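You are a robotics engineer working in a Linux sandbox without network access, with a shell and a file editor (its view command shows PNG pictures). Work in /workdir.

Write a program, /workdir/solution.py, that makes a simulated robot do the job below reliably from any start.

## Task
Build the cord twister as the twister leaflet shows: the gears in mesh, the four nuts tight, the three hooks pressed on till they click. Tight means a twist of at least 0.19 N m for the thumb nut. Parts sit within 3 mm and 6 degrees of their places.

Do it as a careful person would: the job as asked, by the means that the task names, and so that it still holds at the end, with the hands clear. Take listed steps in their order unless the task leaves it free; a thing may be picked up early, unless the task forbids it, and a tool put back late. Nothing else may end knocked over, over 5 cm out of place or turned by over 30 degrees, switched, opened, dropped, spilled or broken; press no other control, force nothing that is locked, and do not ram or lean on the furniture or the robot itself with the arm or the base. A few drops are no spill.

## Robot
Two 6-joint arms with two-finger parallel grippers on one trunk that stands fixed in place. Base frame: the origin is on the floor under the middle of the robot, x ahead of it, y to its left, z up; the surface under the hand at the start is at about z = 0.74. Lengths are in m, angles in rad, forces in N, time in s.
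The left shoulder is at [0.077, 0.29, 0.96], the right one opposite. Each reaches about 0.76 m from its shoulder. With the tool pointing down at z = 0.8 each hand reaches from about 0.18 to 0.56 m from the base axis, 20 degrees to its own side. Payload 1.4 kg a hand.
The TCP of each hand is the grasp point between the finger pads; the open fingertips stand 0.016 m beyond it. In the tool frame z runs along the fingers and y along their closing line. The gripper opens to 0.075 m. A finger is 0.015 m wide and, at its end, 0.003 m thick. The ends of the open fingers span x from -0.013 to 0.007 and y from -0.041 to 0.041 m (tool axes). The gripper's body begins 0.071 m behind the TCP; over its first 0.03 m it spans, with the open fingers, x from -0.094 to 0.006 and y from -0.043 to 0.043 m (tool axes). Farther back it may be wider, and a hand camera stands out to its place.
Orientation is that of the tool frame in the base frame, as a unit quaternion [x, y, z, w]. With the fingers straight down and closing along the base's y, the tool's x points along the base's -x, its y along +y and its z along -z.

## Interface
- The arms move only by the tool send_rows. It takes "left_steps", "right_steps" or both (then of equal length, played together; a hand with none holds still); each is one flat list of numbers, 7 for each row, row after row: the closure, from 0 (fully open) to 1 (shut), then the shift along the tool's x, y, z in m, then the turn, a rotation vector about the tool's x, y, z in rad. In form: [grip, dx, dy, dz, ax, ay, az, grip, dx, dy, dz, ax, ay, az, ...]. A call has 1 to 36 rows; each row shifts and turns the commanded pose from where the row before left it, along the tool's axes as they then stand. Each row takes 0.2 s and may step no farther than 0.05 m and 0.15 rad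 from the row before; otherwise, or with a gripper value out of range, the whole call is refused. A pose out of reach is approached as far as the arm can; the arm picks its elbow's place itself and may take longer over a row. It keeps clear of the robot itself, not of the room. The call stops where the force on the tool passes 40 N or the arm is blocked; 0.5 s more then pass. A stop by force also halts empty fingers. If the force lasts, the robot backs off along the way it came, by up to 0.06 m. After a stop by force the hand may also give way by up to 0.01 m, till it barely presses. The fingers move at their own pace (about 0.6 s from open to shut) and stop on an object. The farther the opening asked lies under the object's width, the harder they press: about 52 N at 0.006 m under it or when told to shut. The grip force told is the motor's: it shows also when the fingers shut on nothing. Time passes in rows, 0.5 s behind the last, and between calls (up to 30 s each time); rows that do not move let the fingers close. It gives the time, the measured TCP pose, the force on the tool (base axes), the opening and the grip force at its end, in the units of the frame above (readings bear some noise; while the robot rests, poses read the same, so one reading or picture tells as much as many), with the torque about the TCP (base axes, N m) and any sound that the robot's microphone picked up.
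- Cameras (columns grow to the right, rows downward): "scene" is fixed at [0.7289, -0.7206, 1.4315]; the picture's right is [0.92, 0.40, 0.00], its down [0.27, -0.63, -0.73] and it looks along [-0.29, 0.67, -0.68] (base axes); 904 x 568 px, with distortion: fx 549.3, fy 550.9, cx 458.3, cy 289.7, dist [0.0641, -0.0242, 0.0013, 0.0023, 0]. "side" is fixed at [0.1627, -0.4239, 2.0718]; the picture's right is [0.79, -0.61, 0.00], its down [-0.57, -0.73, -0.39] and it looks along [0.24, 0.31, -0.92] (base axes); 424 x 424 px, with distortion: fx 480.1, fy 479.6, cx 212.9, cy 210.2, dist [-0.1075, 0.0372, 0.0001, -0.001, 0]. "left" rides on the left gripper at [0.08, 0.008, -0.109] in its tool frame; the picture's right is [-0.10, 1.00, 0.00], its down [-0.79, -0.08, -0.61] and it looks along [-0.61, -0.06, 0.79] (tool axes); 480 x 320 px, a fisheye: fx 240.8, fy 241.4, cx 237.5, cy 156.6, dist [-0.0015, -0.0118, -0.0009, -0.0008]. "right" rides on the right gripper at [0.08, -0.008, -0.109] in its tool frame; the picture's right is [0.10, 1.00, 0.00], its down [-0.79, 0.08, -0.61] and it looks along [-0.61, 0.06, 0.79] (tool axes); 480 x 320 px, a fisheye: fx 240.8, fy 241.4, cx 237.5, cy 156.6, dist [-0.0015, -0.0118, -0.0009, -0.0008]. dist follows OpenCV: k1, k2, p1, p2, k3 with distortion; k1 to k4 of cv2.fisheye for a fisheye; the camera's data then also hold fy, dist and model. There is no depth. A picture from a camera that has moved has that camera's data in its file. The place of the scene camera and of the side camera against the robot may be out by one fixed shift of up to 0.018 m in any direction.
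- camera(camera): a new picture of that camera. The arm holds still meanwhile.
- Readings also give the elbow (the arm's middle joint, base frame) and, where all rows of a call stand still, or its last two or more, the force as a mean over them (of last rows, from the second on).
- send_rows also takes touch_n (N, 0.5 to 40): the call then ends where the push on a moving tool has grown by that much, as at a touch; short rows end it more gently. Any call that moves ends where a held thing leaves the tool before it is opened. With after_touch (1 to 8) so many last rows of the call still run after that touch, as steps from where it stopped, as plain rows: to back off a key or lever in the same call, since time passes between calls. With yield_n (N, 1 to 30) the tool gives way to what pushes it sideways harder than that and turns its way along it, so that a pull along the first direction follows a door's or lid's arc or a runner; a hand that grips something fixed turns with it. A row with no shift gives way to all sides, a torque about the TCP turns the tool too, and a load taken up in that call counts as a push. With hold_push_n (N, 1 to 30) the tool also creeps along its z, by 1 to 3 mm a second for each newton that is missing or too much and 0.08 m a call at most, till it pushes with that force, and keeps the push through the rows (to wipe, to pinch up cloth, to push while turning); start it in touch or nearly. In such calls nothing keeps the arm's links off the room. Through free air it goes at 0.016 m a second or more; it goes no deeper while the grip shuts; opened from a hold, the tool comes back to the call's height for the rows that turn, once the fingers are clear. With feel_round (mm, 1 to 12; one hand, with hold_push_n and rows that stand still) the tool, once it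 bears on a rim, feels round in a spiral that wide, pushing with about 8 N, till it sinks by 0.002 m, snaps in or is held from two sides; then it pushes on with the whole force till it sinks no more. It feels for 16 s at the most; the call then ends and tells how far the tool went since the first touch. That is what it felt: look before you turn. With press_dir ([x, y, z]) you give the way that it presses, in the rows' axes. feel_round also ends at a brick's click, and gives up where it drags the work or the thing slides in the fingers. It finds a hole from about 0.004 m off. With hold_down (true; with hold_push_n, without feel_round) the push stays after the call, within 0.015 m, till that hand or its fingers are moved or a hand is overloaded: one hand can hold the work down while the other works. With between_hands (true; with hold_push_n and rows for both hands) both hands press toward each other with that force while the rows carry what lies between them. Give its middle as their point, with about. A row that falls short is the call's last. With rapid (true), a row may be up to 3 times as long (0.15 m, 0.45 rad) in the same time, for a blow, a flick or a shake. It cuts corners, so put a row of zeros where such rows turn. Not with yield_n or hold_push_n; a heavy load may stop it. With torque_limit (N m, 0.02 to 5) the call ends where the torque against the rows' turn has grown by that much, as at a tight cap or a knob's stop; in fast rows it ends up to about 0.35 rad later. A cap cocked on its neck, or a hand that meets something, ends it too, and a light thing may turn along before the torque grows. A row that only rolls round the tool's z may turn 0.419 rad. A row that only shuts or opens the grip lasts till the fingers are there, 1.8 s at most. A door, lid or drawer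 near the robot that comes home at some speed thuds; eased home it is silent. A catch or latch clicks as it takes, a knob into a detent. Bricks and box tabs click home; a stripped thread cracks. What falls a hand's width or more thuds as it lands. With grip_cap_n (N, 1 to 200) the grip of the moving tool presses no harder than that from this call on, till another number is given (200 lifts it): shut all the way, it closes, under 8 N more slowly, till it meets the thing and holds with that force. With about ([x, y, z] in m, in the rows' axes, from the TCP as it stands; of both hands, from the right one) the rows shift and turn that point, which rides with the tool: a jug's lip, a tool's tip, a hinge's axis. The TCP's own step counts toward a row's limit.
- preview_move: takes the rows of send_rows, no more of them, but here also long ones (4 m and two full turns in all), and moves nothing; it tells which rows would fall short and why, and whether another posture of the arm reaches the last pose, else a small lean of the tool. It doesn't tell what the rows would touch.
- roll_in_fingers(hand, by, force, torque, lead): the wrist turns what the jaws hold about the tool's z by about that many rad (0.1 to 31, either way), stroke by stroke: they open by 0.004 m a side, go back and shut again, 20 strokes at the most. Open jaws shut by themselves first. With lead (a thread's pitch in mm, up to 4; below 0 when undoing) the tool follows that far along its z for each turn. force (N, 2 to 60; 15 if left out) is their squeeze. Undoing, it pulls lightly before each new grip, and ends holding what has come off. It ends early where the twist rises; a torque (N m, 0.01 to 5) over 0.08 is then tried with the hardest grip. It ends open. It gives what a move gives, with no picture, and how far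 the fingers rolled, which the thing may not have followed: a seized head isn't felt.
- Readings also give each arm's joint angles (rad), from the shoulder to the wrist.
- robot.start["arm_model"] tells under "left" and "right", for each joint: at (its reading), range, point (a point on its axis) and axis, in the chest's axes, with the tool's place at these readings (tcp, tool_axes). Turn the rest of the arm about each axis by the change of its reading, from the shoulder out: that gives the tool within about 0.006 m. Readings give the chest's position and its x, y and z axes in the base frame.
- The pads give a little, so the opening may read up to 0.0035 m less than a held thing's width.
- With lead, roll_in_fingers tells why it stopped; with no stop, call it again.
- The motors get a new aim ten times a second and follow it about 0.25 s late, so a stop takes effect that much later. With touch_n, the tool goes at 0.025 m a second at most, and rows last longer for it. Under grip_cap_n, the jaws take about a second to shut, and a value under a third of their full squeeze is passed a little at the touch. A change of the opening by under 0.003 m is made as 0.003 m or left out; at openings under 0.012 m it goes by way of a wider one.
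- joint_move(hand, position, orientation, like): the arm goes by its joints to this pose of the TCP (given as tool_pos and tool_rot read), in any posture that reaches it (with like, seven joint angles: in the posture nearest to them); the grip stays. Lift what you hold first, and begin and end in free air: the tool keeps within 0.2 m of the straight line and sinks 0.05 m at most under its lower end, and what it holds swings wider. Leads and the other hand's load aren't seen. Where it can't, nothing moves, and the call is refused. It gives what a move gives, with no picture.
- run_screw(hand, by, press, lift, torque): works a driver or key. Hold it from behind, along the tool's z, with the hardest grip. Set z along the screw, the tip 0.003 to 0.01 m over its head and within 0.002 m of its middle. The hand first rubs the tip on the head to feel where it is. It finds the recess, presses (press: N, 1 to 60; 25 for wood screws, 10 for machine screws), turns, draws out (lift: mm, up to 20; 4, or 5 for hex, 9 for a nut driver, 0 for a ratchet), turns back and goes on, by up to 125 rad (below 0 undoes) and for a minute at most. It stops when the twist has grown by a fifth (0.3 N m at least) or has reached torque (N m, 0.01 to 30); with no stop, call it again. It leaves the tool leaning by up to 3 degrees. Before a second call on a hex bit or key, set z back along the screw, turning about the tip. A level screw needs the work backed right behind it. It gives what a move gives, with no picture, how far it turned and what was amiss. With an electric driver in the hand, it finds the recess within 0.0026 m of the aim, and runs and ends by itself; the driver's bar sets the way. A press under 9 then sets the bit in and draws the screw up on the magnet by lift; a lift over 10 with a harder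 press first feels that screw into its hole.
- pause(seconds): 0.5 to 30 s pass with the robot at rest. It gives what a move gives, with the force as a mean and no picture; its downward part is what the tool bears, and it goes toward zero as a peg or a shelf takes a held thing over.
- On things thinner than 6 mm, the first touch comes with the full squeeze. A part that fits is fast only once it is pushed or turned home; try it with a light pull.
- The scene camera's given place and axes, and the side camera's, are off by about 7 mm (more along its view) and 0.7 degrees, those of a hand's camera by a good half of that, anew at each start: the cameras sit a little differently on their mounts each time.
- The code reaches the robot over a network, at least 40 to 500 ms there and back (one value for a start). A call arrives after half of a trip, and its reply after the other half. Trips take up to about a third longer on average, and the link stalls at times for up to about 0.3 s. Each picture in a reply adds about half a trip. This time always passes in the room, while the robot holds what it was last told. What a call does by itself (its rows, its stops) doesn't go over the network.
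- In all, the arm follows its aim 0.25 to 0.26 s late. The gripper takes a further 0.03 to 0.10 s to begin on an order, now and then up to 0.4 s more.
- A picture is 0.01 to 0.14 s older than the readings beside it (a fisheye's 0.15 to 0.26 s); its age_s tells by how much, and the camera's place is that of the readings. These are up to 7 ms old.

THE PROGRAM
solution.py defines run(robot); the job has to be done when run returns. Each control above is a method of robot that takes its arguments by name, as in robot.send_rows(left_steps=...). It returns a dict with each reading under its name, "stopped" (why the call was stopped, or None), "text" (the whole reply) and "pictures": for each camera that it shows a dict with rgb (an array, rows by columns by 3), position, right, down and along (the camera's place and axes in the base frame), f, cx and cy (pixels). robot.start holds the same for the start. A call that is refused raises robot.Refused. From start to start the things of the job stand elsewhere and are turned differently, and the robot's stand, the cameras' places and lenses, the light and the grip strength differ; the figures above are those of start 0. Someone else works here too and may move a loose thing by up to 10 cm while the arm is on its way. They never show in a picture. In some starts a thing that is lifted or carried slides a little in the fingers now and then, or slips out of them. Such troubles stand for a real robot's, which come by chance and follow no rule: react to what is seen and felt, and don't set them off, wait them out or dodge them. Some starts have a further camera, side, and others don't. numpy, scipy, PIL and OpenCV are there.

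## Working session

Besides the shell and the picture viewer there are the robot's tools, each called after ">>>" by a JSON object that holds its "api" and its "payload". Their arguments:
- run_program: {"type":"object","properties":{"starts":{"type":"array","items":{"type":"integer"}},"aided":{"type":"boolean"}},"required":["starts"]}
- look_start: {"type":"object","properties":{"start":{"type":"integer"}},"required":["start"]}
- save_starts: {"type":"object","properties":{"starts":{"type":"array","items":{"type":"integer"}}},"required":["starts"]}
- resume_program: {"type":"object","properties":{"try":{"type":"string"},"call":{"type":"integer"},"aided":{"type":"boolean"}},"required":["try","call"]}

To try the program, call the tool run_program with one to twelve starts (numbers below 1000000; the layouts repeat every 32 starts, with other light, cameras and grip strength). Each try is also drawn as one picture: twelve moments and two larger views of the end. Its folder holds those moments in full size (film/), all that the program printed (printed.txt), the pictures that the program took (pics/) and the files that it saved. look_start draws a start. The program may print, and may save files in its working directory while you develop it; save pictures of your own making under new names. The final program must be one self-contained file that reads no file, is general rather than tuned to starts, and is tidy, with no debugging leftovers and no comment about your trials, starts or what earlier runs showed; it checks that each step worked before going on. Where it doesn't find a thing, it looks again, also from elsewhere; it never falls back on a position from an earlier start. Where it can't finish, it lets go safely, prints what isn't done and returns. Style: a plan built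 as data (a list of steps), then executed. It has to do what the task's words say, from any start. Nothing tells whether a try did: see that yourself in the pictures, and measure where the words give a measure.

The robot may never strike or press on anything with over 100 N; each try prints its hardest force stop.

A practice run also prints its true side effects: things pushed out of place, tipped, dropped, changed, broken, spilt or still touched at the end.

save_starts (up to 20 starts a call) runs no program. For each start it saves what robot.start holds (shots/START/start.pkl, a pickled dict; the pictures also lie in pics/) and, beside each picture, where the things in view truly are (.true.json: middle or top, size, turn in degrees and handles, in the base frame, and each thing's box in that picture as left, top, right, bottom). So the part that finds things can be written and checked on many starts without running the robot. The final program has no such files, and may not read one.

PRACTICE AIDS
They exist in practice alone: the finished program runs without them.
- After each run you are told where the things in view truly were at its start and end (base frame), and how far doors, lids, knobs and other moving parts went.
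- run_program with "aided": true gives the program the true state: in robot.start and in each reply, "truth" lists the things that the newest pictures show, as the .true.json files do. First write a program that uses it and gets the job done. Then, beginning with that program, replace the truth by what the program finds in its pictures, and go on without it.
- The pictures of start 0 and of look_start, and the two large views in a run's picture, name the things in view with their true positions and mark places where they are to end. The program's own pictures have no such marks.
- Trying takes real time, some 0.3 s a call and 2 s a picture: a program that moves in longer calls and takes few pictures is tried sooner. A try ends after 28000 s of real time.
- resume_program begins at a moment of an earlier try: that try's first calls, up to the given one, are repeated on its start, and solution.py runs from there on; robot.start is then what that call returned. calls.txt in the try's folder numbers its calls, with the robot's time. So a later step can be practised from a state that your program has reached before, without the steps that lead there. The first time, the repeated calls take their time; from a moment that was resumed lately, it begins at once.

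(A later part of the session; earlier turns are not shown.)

```bash
cd /workdir && cat src/j_find.py && cat dev/t67.py
```

```text
# ---------------------------------------------------------------- finding parts

CELL = 2 * MM
BENCH = np.array([(-244, -470), (240, 470)]) * MM


def tones(rgb):
    """Brightness (as a logarithm), yellowness and redness of colours."""
    red, green, blue = np.moveaxis(rgb, -1, 0)
    total = red + green + blue + 25
    return np.stack([np.log(total), (green - blue) / total, (red - green) / total], -1)


def blurred(image, sigma):
    return cv2.GaussianBlur(np.asarray(image, np.float32), (0, 0), sigma / CELL)


def bench_level(base, points):
    """The height of the mat or the table under the points."""
    local = apply(inverse(base.frame), points)[..., :2]
    return np.where(((local > MAT.low[:2]) & (local < MAT.high[:2])).all(-1), MAT_LEVEL, TABLE_LEVEL)


class Chart:
    """The bench as seen from above, merged from several shots, at a height over it.

    Its layers tell how much detail, darkness, yellow and red each cell has beyond the bench around it.
    """

    def __init__(self, base, shots, screens, height):
        x, y = np.meshgrid(*[np.arange(low, high, CELL) for low, high in BENCH.T], indexing="ij")
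        self.points = apply(base.frame, np.dstack([x, y, 0 * x]).reshape(-1, 3)).reshape(x.shape + (3,))
        self.points[..., 2] = bench_level(base, self.points) + height
        coarse = self.points[1::3, 1::3]
        total, self.weight = np.zeros(x.shape + (4,)), np.zeros(x.shape)
        for shot in shots:
            rays = coarse.reshape(-1, 3) - shot.eye
            behind = shot.eye + rays * (1 - height / rays[:, 2:])
            seen = shot.shows(behind, screens, grown=3 * MM) & (apply(inverse(base.frame), behind)[:, 0] > TABLE.low[0])
            seen = cv2.resize(np.float32(seen).reshape(coarse.shape[:2]), x.shape[::-1]) > 0.5
            if seen.any():
                rays = self.points - shot.eye
                weight = seen * np.clip(blurred(seen, 4 * MM) * 2.5 - 1.2, 0, 1) * rays[..., 2] ** 2 / (rays * rays).sum(-1) ** 2.5
                total += weight[..., None] * self.measure(tones(shot.sample(shot.pixels(self.points))), seen)
                self.weight += weight
        self.layer = dict(zip(("detail", "dark", "yellow", "red"), np.moveaxis(total, -1, 0) / (self.weight + 3)))

    @staticmethod
    def measure(tone, seen):
        def mean(values, sigma):
            return blurred(values * seen[..., None], sigma) / (blurred(seen, sigma)[..., None] + 0.02)

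        smooth = mean(tone, 3 * MM)
        across, down = np.gradient(tone[..., 0])
        xx, xy, yy = np.moveaxis(mean(np.dstack([across * across, across * down, down * down]), 5 * MM), -1, 0)
        detail = np.sqrt(np.maximum((xx + yy) / 2 - np.hypot((xx - yy) / 2, xy), 0))
        dark = mean(tone, 30 * MM)[..., 0] - smooth[..., 0]
        return np.dstack([detail, dark, smooth[..., 1:] - np.median(tone[seen][:, 1:], 0)])

    def places(self, kind):
        """Places that look like a part of the kind, the likeliest first."""
        layer, (size, least) = self.layer[kind.colour], LOOKS[kind.colour]
        if kind is LID:
            layer, size, least = np.minimum(layer, 0.1), 40 * MM, 0.04
        plain = np.clip(1.5 - np.hypot(self.layer["yellow"], self.layer["red"]) / 0.1, 0, 1)
        layer = blurred(layer * (plain if kind.colour in ("dark", "detail") else 1), size)
        top = cv2.dilate(layer, cv2.getStructuringElement(cv2.MORPH_ELLIPSE, (2 * int(20 * MM / CELL) + 1,) * 2))
        cells = np.argwhere((layer >= top) & (layer > least))
        return [self.points[cell] for cell in sorted(map(tuple, cells), key=lambda cell: -layer[cell])]

    def cloth(self):
        """The blue-green cloth as a body, if it is on the chart."""
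        teal = cv2.erode(np.uint8(self.layer["red"] < -0.1), np.ones((7, 7), np.uint8))
        count, labels, stats, _ = cv2.connectedComponentsWithStats(teal)
        if count < 2 or stats[1:, 4].max() < 100:
            return []
        rim = self.points[labels == 1 + stats[1:, 4].argmax()][:, :2] / MM
        return [Body(Shape(hulls=[[(x, y, z) for x, y in rim[ConvexHull(rim).vertices] for z in (0, 55)]]),
                     pose(place=TABLE_LEVEL * UP))]


# For each layer of the chart: the size of a part's mark on it, and the least height of that mark.
LOOKS = {"red": (12 * MM, 0.06), "yellow": (4 * MM, 0.07), "dark": (4 * MM, 0.3), "detail": (5 * MM, 0.03)}


def find_leaflet(base, shots):
    """The leaflet's body, from the step in brightness along its foot and its sides."""
    slope = unit(LEAFLET.corners[0][1] - LEAFLET.corners[0][0])
    foot = np.outer(np.linspace(-0.15, 0.15, 16), [0, 1, 0])
    sides = np.vstack([np.outer(np.linspace(0.02, 0.12, 6), slope) + [0, y, 0] for y in (-0.212, 0.212)])

    def best(frames, edge, inward):
        total = 0
        for shot in shots:
            points = apply(frames, np.vstack([edge + 7 * MM * inward, edge - 7 * MM * inward])).reshape(-1, 3)
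            light = tones(shot.sample(shot.pixels(points).reshape(len(frames), -1, 2)))[..., 0].reshape(len(frames), 2, -1)
            seen = shot.shows(points).reshape(light.shape).all(1)
            total = total + (np.clip(light[:, 0] - light[:, 1], -0.4, 0.4) * seen).sum(1)
        return frames[total.argmax()]

    ahead, yaw = grid(np.arange(-34, 50, 3) * MM, np.radians(np.arange(-10, 11, 2)))
    frame = best(base.frame @ pose(about("z", yaw), LEAFLET_PLACE + np.outer(ahead, [1, 0, 0])), foot, slope)
    along = frame @ pose(place=np.outer(np.arange(-60, 61, 3) * MM, [0, 1, 0]))
    return Body(LEAFLET, best(along, sides, -np.sign(sides) * [0, 1, 0]))


def attitudes(tilt, fineness=22):
    """Rotations that give a part's axis the tilt (in degrees), with headings all round."""
    count = 1 + int(fineness * abs(np.sin(tilt * DEG)))
    return about("z", np.arange(count) * 2 * np.pi / count) @ about("y", tilt * DEG)


def colour_fits(kind, shot, body):
    """Whether the picture has the kind's colour where the body is."""
    inner = apply(body.frame, 0.3 * body.shape.middle + 0.7 * body.shape.skin)
    around = body.middle + ring_marks(0, 0, 0, body.shape.radius + 8 * MM, 4 * MM)[:, :3]
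    light, yellow, red = np.moveaxis(tones(shot.sample(shot.pixels(inner)))
                                     - np.median(tones(shot.sample(shot.pixels(around))), 0), -1, 0)
    share = {"red": red > 0.1, "yellow": (yellow > 0.05) & (red < 2 * yellow), "dark": light < -0.5,
             "detail": (np.hypot(yellow, red) < 0.1) & (light > -0.9)}[kind.colour].mean()
    return share > 0.4


def follow(kind, body, shots, others):
    """The body after matching it in the shots, which may disagree a little, and how well it fits them."""
    for shot in shots + shots:
        body = track(Body(body.shape, body.frame, body.doubt + spread(3 * MM, 1 * DEG)), shot, others)[0]
    body = Body(body.shape, body.frame, spread(3 * MM, 0.5 * DEG))
    scores, shares = np.transpose([track(body, shot, others)[1:] for shot in shots])
    core = apply(body.frame, kind.core)[None]
    clashes = any(other.distance(core)[0] < 3 * MM for other in others if isinstance(other, Part) or other.shape is RACK)
    likely = not clashes and any(colour_fits(kind, shot, body) for shot in shots)
    return body, likely * scores @ shares / max(shares.sum(), 0.55 * len(shots))


def likeliest(fits, shots, others):
    """Of pairs of a body and how well it fits the shots, the best; the more of it is in view, the better."""
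    return max(fits, key=lambda fit: fit[1] * sum(len(shot.outline(fit[0], others)[0]) for shot in shots) ** 0.25)


def red_outlines(place, level, shots, others):
    """Frames of the drive gear on the level whose outline is most like the red patch near the place."""
    frames = [[laid_on(DRIVE_GEAR, axes, np.r_[place[:2], level]) for axes in attitudes(tilt, 60)]
              for tilt in DRIVE.tilts + DRIVE.leans]
    views = []
    for shot in shots:
        across = about("z", heading(place - shot.eye))[:, 1]
        offsets = np.stack(grid(*[np.arange(-54, 55, 3) * MM] * 2), -1)
        points = place + offsets @ [across, np.cross(across, unit(place - shot.eye))]
        points = points[shot.shows(points, [body for body in others if body.shape is not MAT])]
        red = tones(shot.sample(shot.pixels(points)))[:, 2] > 0.24 if len(points) else []
        if np.sum(red) > 10:
            views.append((shot, 2 * points - shot.eye, red))

    def covering(frame):
        overlap, shifts = 0, [np.zeros(3)] * (not views)
        for shot, behind, red in views:
            shifts.append(np.zeros(3))
            for _ in range(3):
                covered = Body(DRIVE_DISC, shifted(frame, shifts[-1])).hides(shot.eye, behind)
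                if covered.any():
                    seen, due = shot.on_level(shot.pixels([behind[red].mean(0), behind[covered].mean(0)]), place[2])
                    shifts[-1] = shifts[-1] + seen - due
            overlap += (red & covered).sum() / (red | covered).sum()
        return overlap, shifted(frame, np.mean(shifts, 0))

    peaks = []
    for ring in frames:
        found = [covering(frame) for frame in ring]
        peaks += [found[k] for k in range(len(ring)) if found[k][0] >= max(found[k - 1][0], found[k + 1 - len(ring)][0])]
    return [frame for _, frame in sorted(peaks, key=lambda peak: -peak[0])[:5]]


def identify(kind, place, level, shots, others):
    """The pose of a part of the kind that rests on the level near the place, and how well it fits the shots."""
    shape = kind.shape
    doubt = spread(np.array([1, 1, 0.3]) * np.clip(0.3 * shape.radius, 6 * MM, 12 * MM), 7 * DEG)
    others = [b for b in others if b.distance(place[None], 0.15)[0] < 0.15]

    def rough(frame):
        return sum(shot.slide(Body(shape, frame, doubt), others)[1] for shot in shots)

    def tried(frame, flaw, count):
        fits = [follow(kind, Body(shape, twisted, doubt), shots, others)
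                for twisted in sorted(frame @ twists, key=rough, reverse=True)[:count]]
        return [(body, score - flaw) for body, score in fits]

    steps = {0: 1, 1: 60 if kind is LID else 8}.get(kind.teeth, 3)
    twists = pose(about("z", np.arange(steps) * 2 * np.pi / max(kind.teeth, 1) / steps))
    if kind is DRIVE:
        fits = [found for frame in red_outlines(place, level, shots, others) for found in tried(frame, -0.06, 2)]
        return likeliest(fits, shots, others)
    guesses = []
    for tilt in kind.tilts + kind.leans:
        frames = [laid_on(shape, axes, np.r_[place[:2], level]) for axes in attitudes(tilt)]
        if kind is STRAND_HOOK:
            frames += [shifted(frame, (place - apply(frame, kind.core)) * [1, 1, 0]) for frame in frames]
        flaw = 0.04 * (tilt in kind.leans)
        scores = np.array([rough(frame) for frame in frames]) - 2 * flaw
        guesses += [(score + (score == scores.max() and not flaw), frame, flaw) for score, frame in zip(scores, frames)]
    guesses = sorted(guesses, key=lambda guess: -guess[0])[:10]
    fits = [found for _, frame, flaw in guesses for found in tried(frame, flaw, max(1, 6 // len(guesses)))]
    best = likeliest(fits, shots, others)[0].frame
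    if not kind.meshes:
        fits += tried(best, 0, 2) + tried(best @ pose(FLIPPED, 2 * kind.core), 0, 3)
    return likeliest(fits, shots, others)
exec(open('/workdir/dev/off.py').read())
D=pickle.load(open('/tmp/hooks_0.pkl','rb'))+pickle.load(open('/tmp/hooks_1.pkl','rb'))
BARREL=Shape([(0,0,0,17,8.7)],marks=[ring_marks(0,0,z,r) for z,r in ((0,8.7),(17,8.7))])
def sheen(shot,body,others):
    eye=apply(inverse(body.frame),shot.eye)
    a,z=np.meshgrid(heading(eye)+np.arcsin(np.linspace(-.8,.8,11)),np.linspace(3,14,6)*MM)
    pts=apply(body.frame,np.dstack([8.7*MM*np.cos(a),8.7*MM*np.sin(a),z]).reshape(-1,3))
    vis=shot.shows(pts,others).mean()
    L=tones(shot.sample(shot.pixels(pts)))[:,0].reshape(a.shape)
    prof=np.median(L,0);rough=np.abs(L-prof).mean();d=np.abs(np.diff(prof))
    return np.ptp(prof),rough,np.median(d),vis
rows=[];ims={0:[],1:[]}
for f,F,s,dist,near in D:
    if s<.3: continue
    kind,place,level,shots,others,T=undump(f)
    b=Body(HOOK,F,spread(.003,.01));bs=[track(b,sh,others)[0] for sh in shots]
    X=np.array([sheen(sh,x,others) for sh,x in zip(shots,bs)]);Y=[sh.match(Body(BARREL,x.frame),others)[0] for sh,x in zip(shots,bs)]
    rows.append((dist<.014,s,X,Y,f[14:],dist,near,np.degrees(np.arccos(F[2,2]))))
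pickle.dump(rows,open('/tmp/hookfeat.pkl','wb'))
for ok in (True,False):
    R=sorted([r for r in rows if r[0]==ok],key=lambda r:r[1] if ok else -r[1]);print(ok,len(R))
    for r in R[:22]: print('%.2f'%r[1],'ptp',r[2][:,0].round(2),'rough',r[2][:,1].round(2),'md',r[2][:,2].round(3),'vis',r[2][:,3].round(1),'bar',np.round(r[3],2),r[4][2:-4].replace('_start','/').replace('/id',''),'d%.0f n%.0f t%.0f'%(r[5]*1e3,r[6]*1e3,r[7]))
print('missed',[(f[16:-4],round(s,2),round(near*1e3)) for f,F,s,dist,near in D if near<.03 and (dist>=.014 or s<.3)])
```

```bash
cd /workdir && cat src/a_head.py src/b_arm.py src/c_shape.py src/d_parts.py
```

```text
"""Builds the cord twister with two arms, guided by the hand cameras."""
import copy
import functools
import itertools

import cv2
import numpy as np
from scipy.linalg import block_diag
from scipy.ndimage import map_coordinates
from scipy.spatial import ConvexHull
from scipy.spatial.transform import Rotation

MM = 0.001
DEG = np.pi / 180
UP = np.array([0.0, 0.0, 1.0])


class Trouble(Exception):
    """A step did not work out; the message says what was seen or felt."""


# ---------------------------------------------------------------- poses

def unit(v):
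    v = np.asarray(v, float)
    return v / (np.linalg.norm(v, axis=-1, keepdims=True) + 1e-12)


def wrap(angle, period=2 * np.pi):
    return (angle + period / 2) % period - period / 2


def turn(vector):
    """Rotation matrices of rotation vectors."""
    vector = np.array(vector, float)
    if vector.ndim == 1:
        return cv2.Rodrigues(vector)[0]
    return Rotation.from_rotvec(vector.reshape(-1, 3)).as_matrix().reshape(vector.shape + (3,))


def turn_vector(matrix):
    return Rotation.from_matrix(matrix[..., :3, :3]).as_rotvec()


def about(axis, angle):
    return turn(np.multiply.outer(angle, np.eye(3)["xyz".index(axis)]))


def pose(rotation=np.eye(3), place=(0, 0, 0)):
    rotation, place = np.asarray(rotation, float), np.asarray(place, float)
    result = np.zeros(np.broadcast_shapes(rotation.shape[:-2], place.shape[:-1]) + (4, 4))
    result[..., :3, :3], result[..., :3, 3], result[..., 3, 3] = rotation, place, 1
    return result


def inverse(frame):
    back = np.swapaxes(frame[..., :3, :3], -1, -2)
    return pose(back, -(back @ frame[..., :3, 3:])[..., 0])


def apply(frame, points):
    moved = np.asarray(points, float) @ np.swapaxes(frame[..., :3, :3], -1, -2)
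    return moved + (frame[..., None, :3, 3] if frame.ndim > 2 and np.ndim(points) > 1 else frame[..., :3, 3])


def shifted(frame, shift):
    return pose(frame[..., :3, :3], frame[..., :3, 3] + shift)


def nudged(frame, step):
    """The frame shifted by step[:3] and turned about its origin by step[3:], in its parent's axes."""
    step = np.asarray(step, float)
    return pose(turn(step[..., 3:]) @ frame[..., :3, :3], frame[..., :3, 3] + step[..., :3])


def difference(frame, other):
    """The step that nudges other into frame."""
    spin = turn_vector(frame[..., :3, :3] @ np.swapaxes(other[..., :3, :3], -1, -2))
    return np.concatenate([frame[..., :3, 3] - other[..., :3, 3], spin], -1)


def swung(frame, centre, vector):
    """The frame turned about the point centre."""
    rotation = turn(vector)
    return pose(rotation, centre - rotation @ centre) @ frame


def heading(vector):
    return np.arctan2(vector[..., 1], vector[..., 0])


def tool_axes(yaw, tilt):
    """Fingers down, then tipped by tilt toward the heading yaw; the closing line stays level."""
    return about("z", yaw) @ about("y", np.pi - np.asarray(tilt))


def align(source, target):
    """The least rotation vector that takes the direction source to target."""
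    axis = np.cross(unit(source), unit(target))
    return unit(axis) * np.arctan2(np.linalg.norm(axis), unit(source) @ unit(target))


def spread(place, spin):
    """Covariance of a pose from its standard deviations."""
    return np.diag(np.r_[np.broadcast_to(place, 3), np.broadcast_to(spin, 3)] ** 2.0)


def spin_doubt(frame, angle):
    """Covariance of a pose that may be turned about its own z."""
    return block_diag(np.zeros((3, 3)), np.outer(frame[:3, 2], frame[:3, 2]) * angle ** 2)


def jacobian(function, x, h=1e-6):
    value = function(x)
    return value, np.stack([(function(x + h * e) - value) / h for e in np.eye(len(x))], -1)


def grid(*axes):
    return [a.ravel() for a in np.meshgrid(*axes, indexing="ij")]


# ---------------------------------------------------------------- arm

class Arm:
    """Closed-form kinematics. Joints: heading, shoulder, elbow, wrist pitch, wrist sway, roll."""

    def __init__(self, model, chest):
        used = [0, 1, 3, 4, 5, 6]
        at, limits = np.array(model["at"])[used], np.array(model["range"])[used] + [0.05, -0.05]
        point = np.array(model["point"])[used] + chest
        axes = Rotation.from_matrix(np.array(model["tool_axes"]).T).as_matrix()
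        self.start = pose(axes, np.array(model["tcp"]) + chest)
        self.root = np.r_[point[0, :2], point[1, 2]]
        self.stand_off = np.linalg.norm(point[1] - self.root)
        self.upper, self.fore = np.linalg.norm(point[2:4] - point[1:3], axis=1)
        self.crook = at[2] - np.linalg.norm(align(point[2] - point[1], point[3] - point[2]))
        sway_axis = unit(np.array(model["axis"])[used][4])
        wrist = point[4] + sway_axis * ((point[3] - point[4]) @ sway_axis)
        self.neck = np.linalg.norm(wrist - point[3])
        self.reach = axes.T @ (self.start[:3, 3] - wrist) * [1, 0, 1]
        self.low = np.r_[-2.0, limits[1, 0], self.crook + 0.31, limits[3, 0], limits[4, 0] - np.pi / 2, limits[5, 0]]
        self.high = np.r_[2.0, limits[1:4, 1], limits[4, 1] - np.pi / 2, limits[5, 1]]

    @staticmethod
    def _plane(angle):
        out = np.stack([np.cos(angle), np.sin(angle), 0 * angle], -1)
        return out, np.cross(UP, out), lambda a: np.sin(a)[..., None] * out + np.cos(a)[..., None] * UP

    def forward(self, joints):
        head, shoulder, elbow, pitch, sway, roll = np.moveaxis(np.asarray(joints, float), -1, 0)
        out, side, lean = self._plane(head)
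        total = shoulder + elbow + pitch
        wrist = (self.root + self.stand_off * out + self.upper * lean(shoulder)
                 + self.fore * lean(shoulder + elbow - self.crook) + self.neck * lean(total))
        z = np.cos(sway)[..., None] * lean(total) + np.sin(sway)[..., None] * side
        level = lean(total + np.pi / 2)
        x = np.cos(roll)[..., None] * level + np.sin(roll)[..., None] * np.cross(z, level)
        axes = np.stack([x, np.cross(z, x), z], -1)
        return pose(axes, wrist + axes @ self.reach)

    def joints(self, frame):
        x, z = frame[..., :3, 0], frame[..., :3, 2]
        wrist = frame[..., :3, 3] - frame[..., :3, :3] @ self.reach - self.root
        head = heading(wrist)
        out, side, lean = self._plane(head)
        total = np.arctan2((z * out).sum(-1), z[..., 2]) % (2 * np.pi)
        sway = np.arcsin(np.clip((z * side).sum(-1), -1, 1))
        level = lean(total + np.pi / 2)
        roll = np.arctan2((x * np.cross(z, level)).sum(-1), (x * level).sum(-1))
        link = wrist - self.stand_off * out - self.neck * lean(total)
        cosine = ((link ** 2).sum(-1) - self.upper ** 2 - self.fore ** 2) / (2 * self.upper * self.fore)
        bend = np.arccos(np.clip(cosine, -1, 1))
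        shoulder = (np.arctan2((link * out).sum(-1), link[..., 2])
                    - np.arctan2(self.fore * np.sin(bend), self.upper + self.fore * np.cos(bend)))
        elbow = bend + self.crook
        return np.stack([head, shoulder, elbow, total - shoulder - elbow, sway, roll], -1)

    def margin(self, joints):
        """How far the nearest joint is from its end; below zero out of reach."""
        return np.minimum(joints - self.low, self.high - joints).min(-1)


# ---------------------------------------------------------------- shapes

WIRE_RADIUS = 1.0 * MM


def box(low, high):
    return np.array(list(itertools.product(*zip(low, high))), float)


def path_marks(points, spacing=2.0):
    """Evenly spread points with their directions along a polyline."""
    points = np.asarray(points, float)
    lengths = np.r_[0, np.cumsum(np.linalg.norm(np.diff(points, axis=0), axis=1))]
    count = max(2, int(round(lengths[-1] / spacing)))
    at = (np.arange(count) + 0.5) * lengths[-1] / count
    piece = np.searchsorted(lengths, at) - 1
    direction = unit(points[piece + 1] - points[piece])
    return np.c_[points[piece] + direction * (at - lengths[piece])[:, None], direction]


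def ring_marks(x, y, z, radius, spacing=2.0):
    count = max(10, int(2 * np.pi * radius / spacing))
    angle = (np.arange(count) + 0.5) * 2 * np.pi / count
    cos, sin = np.cos(angle), np.sin(angle)
    return np.c_[x + radius * cos, y + radius * sin, z + 0 * cos, -sin, cos, 0 * cos]


def square_marks(half_x, half_y, z, spacing=4.0):
    corners = [(half_x * a, half_y * b, z) for a, b in ((1, 1), (-1, 1), (-1, -1), (1, -1), (1, 1))]
    return np.vstack([path_marks(corners[i:i + 2], spacing)[1:-1] for i in range(4)])


class Shape:
    """A solid of upright cylinders (x, y, bottom, top, radius) and convex hulls, given in mm.

    marks are points and directions of its sharp edges, and sides the cylinders whose outline shows.
    wire is the middle line of a thin wire on it. bulk is a plainer shape around it, for keeping clear of it.
    """

    def __init__(self, cylinders=(), hulls=(), marks=(), sides=None, wire=None, bulk=None):
        self.bulk = bulk or self
        self.wire = np.zeros((0, 6)) if wire is None else path_marks(wire) * [MM, MM, MM, 1, 1, 1]
        self.cylinders = np.array(cylinders, float).reshape(-1, 5) * MM
        self.sides = self.cylinders if sides is None else np.array(sides, float).reshape(-1, 5) * MM
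        self.corners = [np.array(corners, float) * MM for corners in hulls]
        self.hulls = [np.unique(ConvexHull(c).equations.round(7), axis=0) for c in self.corners]
        self.marks = np.vstack([np.zeros((0, 6)), *marks]) * [MM, MM, MM, 1, 1, 1]
        rims = [ring_marks(x, y, z, r, 5 * MM)[:, :3] for x, y, low, top, r in self.cylinders
                for z in np.linspace(low, top, 2 + int((top - low) / 0.012))]
        self.skin = np.vstack(rims + self.corners + [self.wire[:, :3]])
        self.low, self.high = self.skin.min(0), self.skin.max(0)
        self.middle = (self.low + self.high) / 2
        self.radius = np.linalg.norm(self.skin - self.middle, axis=1).max()

    def edges(self, eye):
        across = np.c_[WIRE_RADIUS * unit(np.cross(self.wire[:, 3:], eye - self.wire[:, :3])), 0 * self.wire[:, 3:]]
        found = [self.marks, self.wire + across, self.wire - across]
        for x, y, low, top, radius in self.sides:
            offset = eye[:2] - (x, y)
            half = np.arccos(min(radius / (np.linalg.norm(offset) + 1e-9), 1))
            count = max(2, int((top - low) / (2 * MM)))
            z = low + (np.arange(count) + 0.5) * (top - low) / count
            for angle in heading(offset) + np.array([-half, half]):
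                found.append(np.c_[0 * z + x + radius * np.cos(angle), 0 * z + y + radius * np.sin(angle),
                                   z, 0 * z, 0 * z, 0 * z + 1])
        found = np.vstack(found)
        return found[:, :3], found[:, 3:]

    def hides(self, eye, points, grown=-0.2 * MM):
        """Which of the points lie behind the solid, seen from eye."""
        ray = points - eye
        ray = np.where(abs(ray) < 1e-9, 1e-9, ray)
        hidden = np.zeros(len(points), bool)
        for x, y, low, top, radius in self.cylinders:
            offset = eye[:2] - (x, y)
            a, b = (ray[:, :2] ** 2).sum(1), ray[:, :2] @ offset
            square = b * b - a * (offset @ offset - (radius + grown) ** 2)
            root = np.sqrt(np.maximum(square, 0))
            ends = np.sort((np.array([low - grown, top + grown]) - eye[2]) / ray[:, 2:], axis=1)
            enter, leave = np.maximum((-b - root) / a, ends[:, 0]), np.minimum((-b + root) / a, ends[:, 1])
            hidden |= (square > 0) & (np.maximum(enter, 0) < np.minimum(leave, 1))
        for planes in self.hulls:
            slope = ray @ planes[:, :3].T
            slope = np.where(abs(slope) < 1e-12, 1e-12, slope)
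            cut = (grown - planes[:, :3] @ eye - planes[:, 3]) / slope
            hidden |= np.where(slope < 0, cut, 0).max(1) < np.where(slope > 0, cut, 1).min(1).clip(None, 1)
        return hidden

    def distance(self, points):
        nearest = np.full(len(points), 1.0)
        for x, y, low, top, radius in self.cylinders:
            out = np.hypot(points[:, 0] - x, points[:, 1] - y) - radius
            over = np.maximum(low - points[:, 2], points[:, 2] - top)
            nearest = np.minimum(nearest, np.where((out > 0) & (over > 0), np.hypot(out, over), np.maximum(out, over)))
        for planes in self.hulls:
            nearest = np.minimum(nearest, (points @ planes[:, :3].T + planes[:, 3]).max(1))
        return nearest


class Body:
    """A shape at a pose that is known to within the covariance doubt."""

    def __init__(self, shape, frame, doubt=None):
        self.shape, self.frame, self.doubt = shape, frame, doubt

    @property
    def middle(self):
        return apply(self.frame, self.shape.middle)

    def hides(self, eye, points, **grown):
        back = inverse(self.frame)
        return self.shape.hides(apply(back, eye), apply(back, points), **grown)

    def distance(self, points, horizon=0.06):
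        """Distances to the body, exact as far as the horizon."""
        local, shape = apply(inverse(self.frame), points), self.shape.bulk
        near = ((local > shape.low - horizon) & (local < shape.high + horizon)).all(-1)
        found = np.full(near.shape, horizon)
        found[near] = np.minimum(shape.distance(local[near]), horizon)
        return found


# ---------------------------------------------------------------- the kit (mm)

TABLE_LEVEL, MAT_LEVEL, PLATE_LEVEL = 0.740, 0.748, 0.778
SHAFT_CIRCLE = 40.5
BUSHES = [(0.0, 0.0)] + [(SHAFT_CIRCLE * np.cos(a), SHAFT_CIRCLE * np.sin(a)) for a in np.radians([0, 120, 240])]
STUDS = [(58.0, 58.0), (58.0, -58.0), (-58.0, 58.0), (-58.0, -58.0)]
BUSH_TOP, STUD_TOP = 12.2, 54.3

BASE = Shape(
    cylinders=[(x, y, 0, BUSH_TOP, 9.3) for x, y in BUSHES] + [(x, y, 0, STUD_TOP, 2.8) for x, y in STUDS],
    hulls=[box((-78, -78, -8), (78, 78, 0))],
    marks=[square_marks(78, 78, 0), square_marks(78, 78, -8)]
    + [ring_marks(x, y, z, r) for x, y in BUSHES for z, r in ((0, 9.3), (BUSH_TOP, 9.3), (BUSH_TOP, 3.5))],
    sides=[(x, y, 0, BUSH_TOP, 9.3) for x, y in BUSHES])


def gear_shape(teeth, root, tip, bottom, top, hub_top, height):
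    hub, shaft = 7.9, 3.7
    flank = np.array([(root, -2.15), (tip, -1.0), (tip, 1.0), (root, 2.15)])
    marks = [ring_marks(0, 0, z, r) for z, r in ((top, hub), (hub_top, hub), (hub_top, shaft), (height, 2.3))]
    hulls = []
    for spin in about("z", np.arange(teeth) * 2 * np.pi / teeth):
        faces = [np.c_[flank, [z] * 4] @ spin.T for z in (bottom, top)]
        hulls.append(np.vstack(faces))
        for a, b, c, d in faces:
            marks += [path_marks([a, b]), path_marks([c, d]), np.r_[(b + c) / 2, unit(c - b)][None]]
    round_parts = [(0, 0, 0, height, shaft), (0, 0, top, hub_top, hub)]
    return Shape(round_parts + [(0, 0, bottom, top, root)], hulls, marks,
                 sides=[(0, 0, 1, bottom, shaft), round_parts[1], (0, 0, hub_top, height - 2, shaft)],
                 bulk=Shape(round_parts + [(0, 0, bottom, top, tip)]))


DRIVE_GEAR = gear_shape(20, 22.0, 27.0, 34.0, 43.2, 54.5, 70.0)
DRIVE_DISC = Shape([(0, 0, 34, 43.2, 25.5), (0, 0, 43.2, 54.5, 7.9)])
SMALL_GEAR = gear_shape(12, 12.0, 16.9, 11.7, 20.8, 32.2, 52.0)
SPACER = Shape([(0, 0, 0, 35.5, 7.9)], marks=[ring_marks(0, 0, z, r) for z in (0, 35.5) for r in (7.9, 3.8)])
NUT = Shape([(0, 0, 0, 6, 6.9), (0, 0, 6, 14, 12.4)],
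            marks=[ring_marks(0, 0, z, r) for z, r in ((0, 3.1), (0, 6.9), (6, 6.9), (6, 12.4), (14, 12.4), (14, 3.1))])
HOOK = Shape([(0, 0, 0, 17, 8.7)], marks=[ring_marks(0, 0, z, r) for z, r in ((0, 3.9), (0, 8.7), (17, 8.7))],
             wire=[(0, 0, 17), (0, 0, 23.5)] + [(6.9 * np.cos(a), 0, 33.2 + 6.9 * np.sin(a))
                                                for a in np.radians(np.arange(-45, 176, 20))],
             bulk=Shape([(0, 0, 0, 17, 8.7), (0, 0, 17, 25, 1.5), (0, 0, 25, 41, 8)]))
COVER = Shape(
    cylinders=[(0, 0, 4, 22.5, 10.8)], hulls=[box((-72, -72, 0), (72, 72, 4))],
    marks=[square_marks(72, 72, 0), square_marks(72, 72, 4)]
    + [ring_marks(0, 0, z, r) for z, r in ((4, 10.8), (22.5, 10.8), (22.5, 4.3))]
    + [ring_marks(x, y, 4, 3.7) for x, y in STUDS] + [ring_marks(x, y, 4, 6.9) for x, y in BUSHES[1:]])
SHAFT_END = Shape([(0, 0, 41, 51, 3.7)], marks=[ring_marks(0, 0, 52.5, 2.3)])
TWISTER = Shape(hulls=[box((-72, -72, 0), (72, 72, 58))])

# The work station, in the axes of the base.
MAT = Shape(hulls=[box((-205, -322, -60), (125, 320, -30))])
STOPS = Shape(hulls=[box((-82, -82, -30), (82, 82, -21))])
RACK = Shape(hulls=[box((-171, 155, -30), (85, 195.5, 8))])
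RACK_HOLES = [(-25, 175), (-85, 175), (-145, 175)]
RAILS = Shape(hulls=[box((-25, -268, -30), (95, -180, -14))])
LEAFLET = Shape(hulls=[[(x, y, z) for y in (-212, 212) for x, z in ((0, 0), (158, 276), (212, 0))]])
LEAFLET_PLACE = np.array([175, 38, -36]) * MM
TABLE = Shape(hulls=[box((-245, -1000, -136), (1000, 1000, -38))])

# The robot's own stand, in the robot's axes.
STAND = Shape(cylinders=[(60, y, 850, 1000, 75) for y in (-300, 300)],
              hulls=[box((-100, -450, 794), (177, 450, 866)), box((-100, -125, 600), (125, 125, 808))])
```

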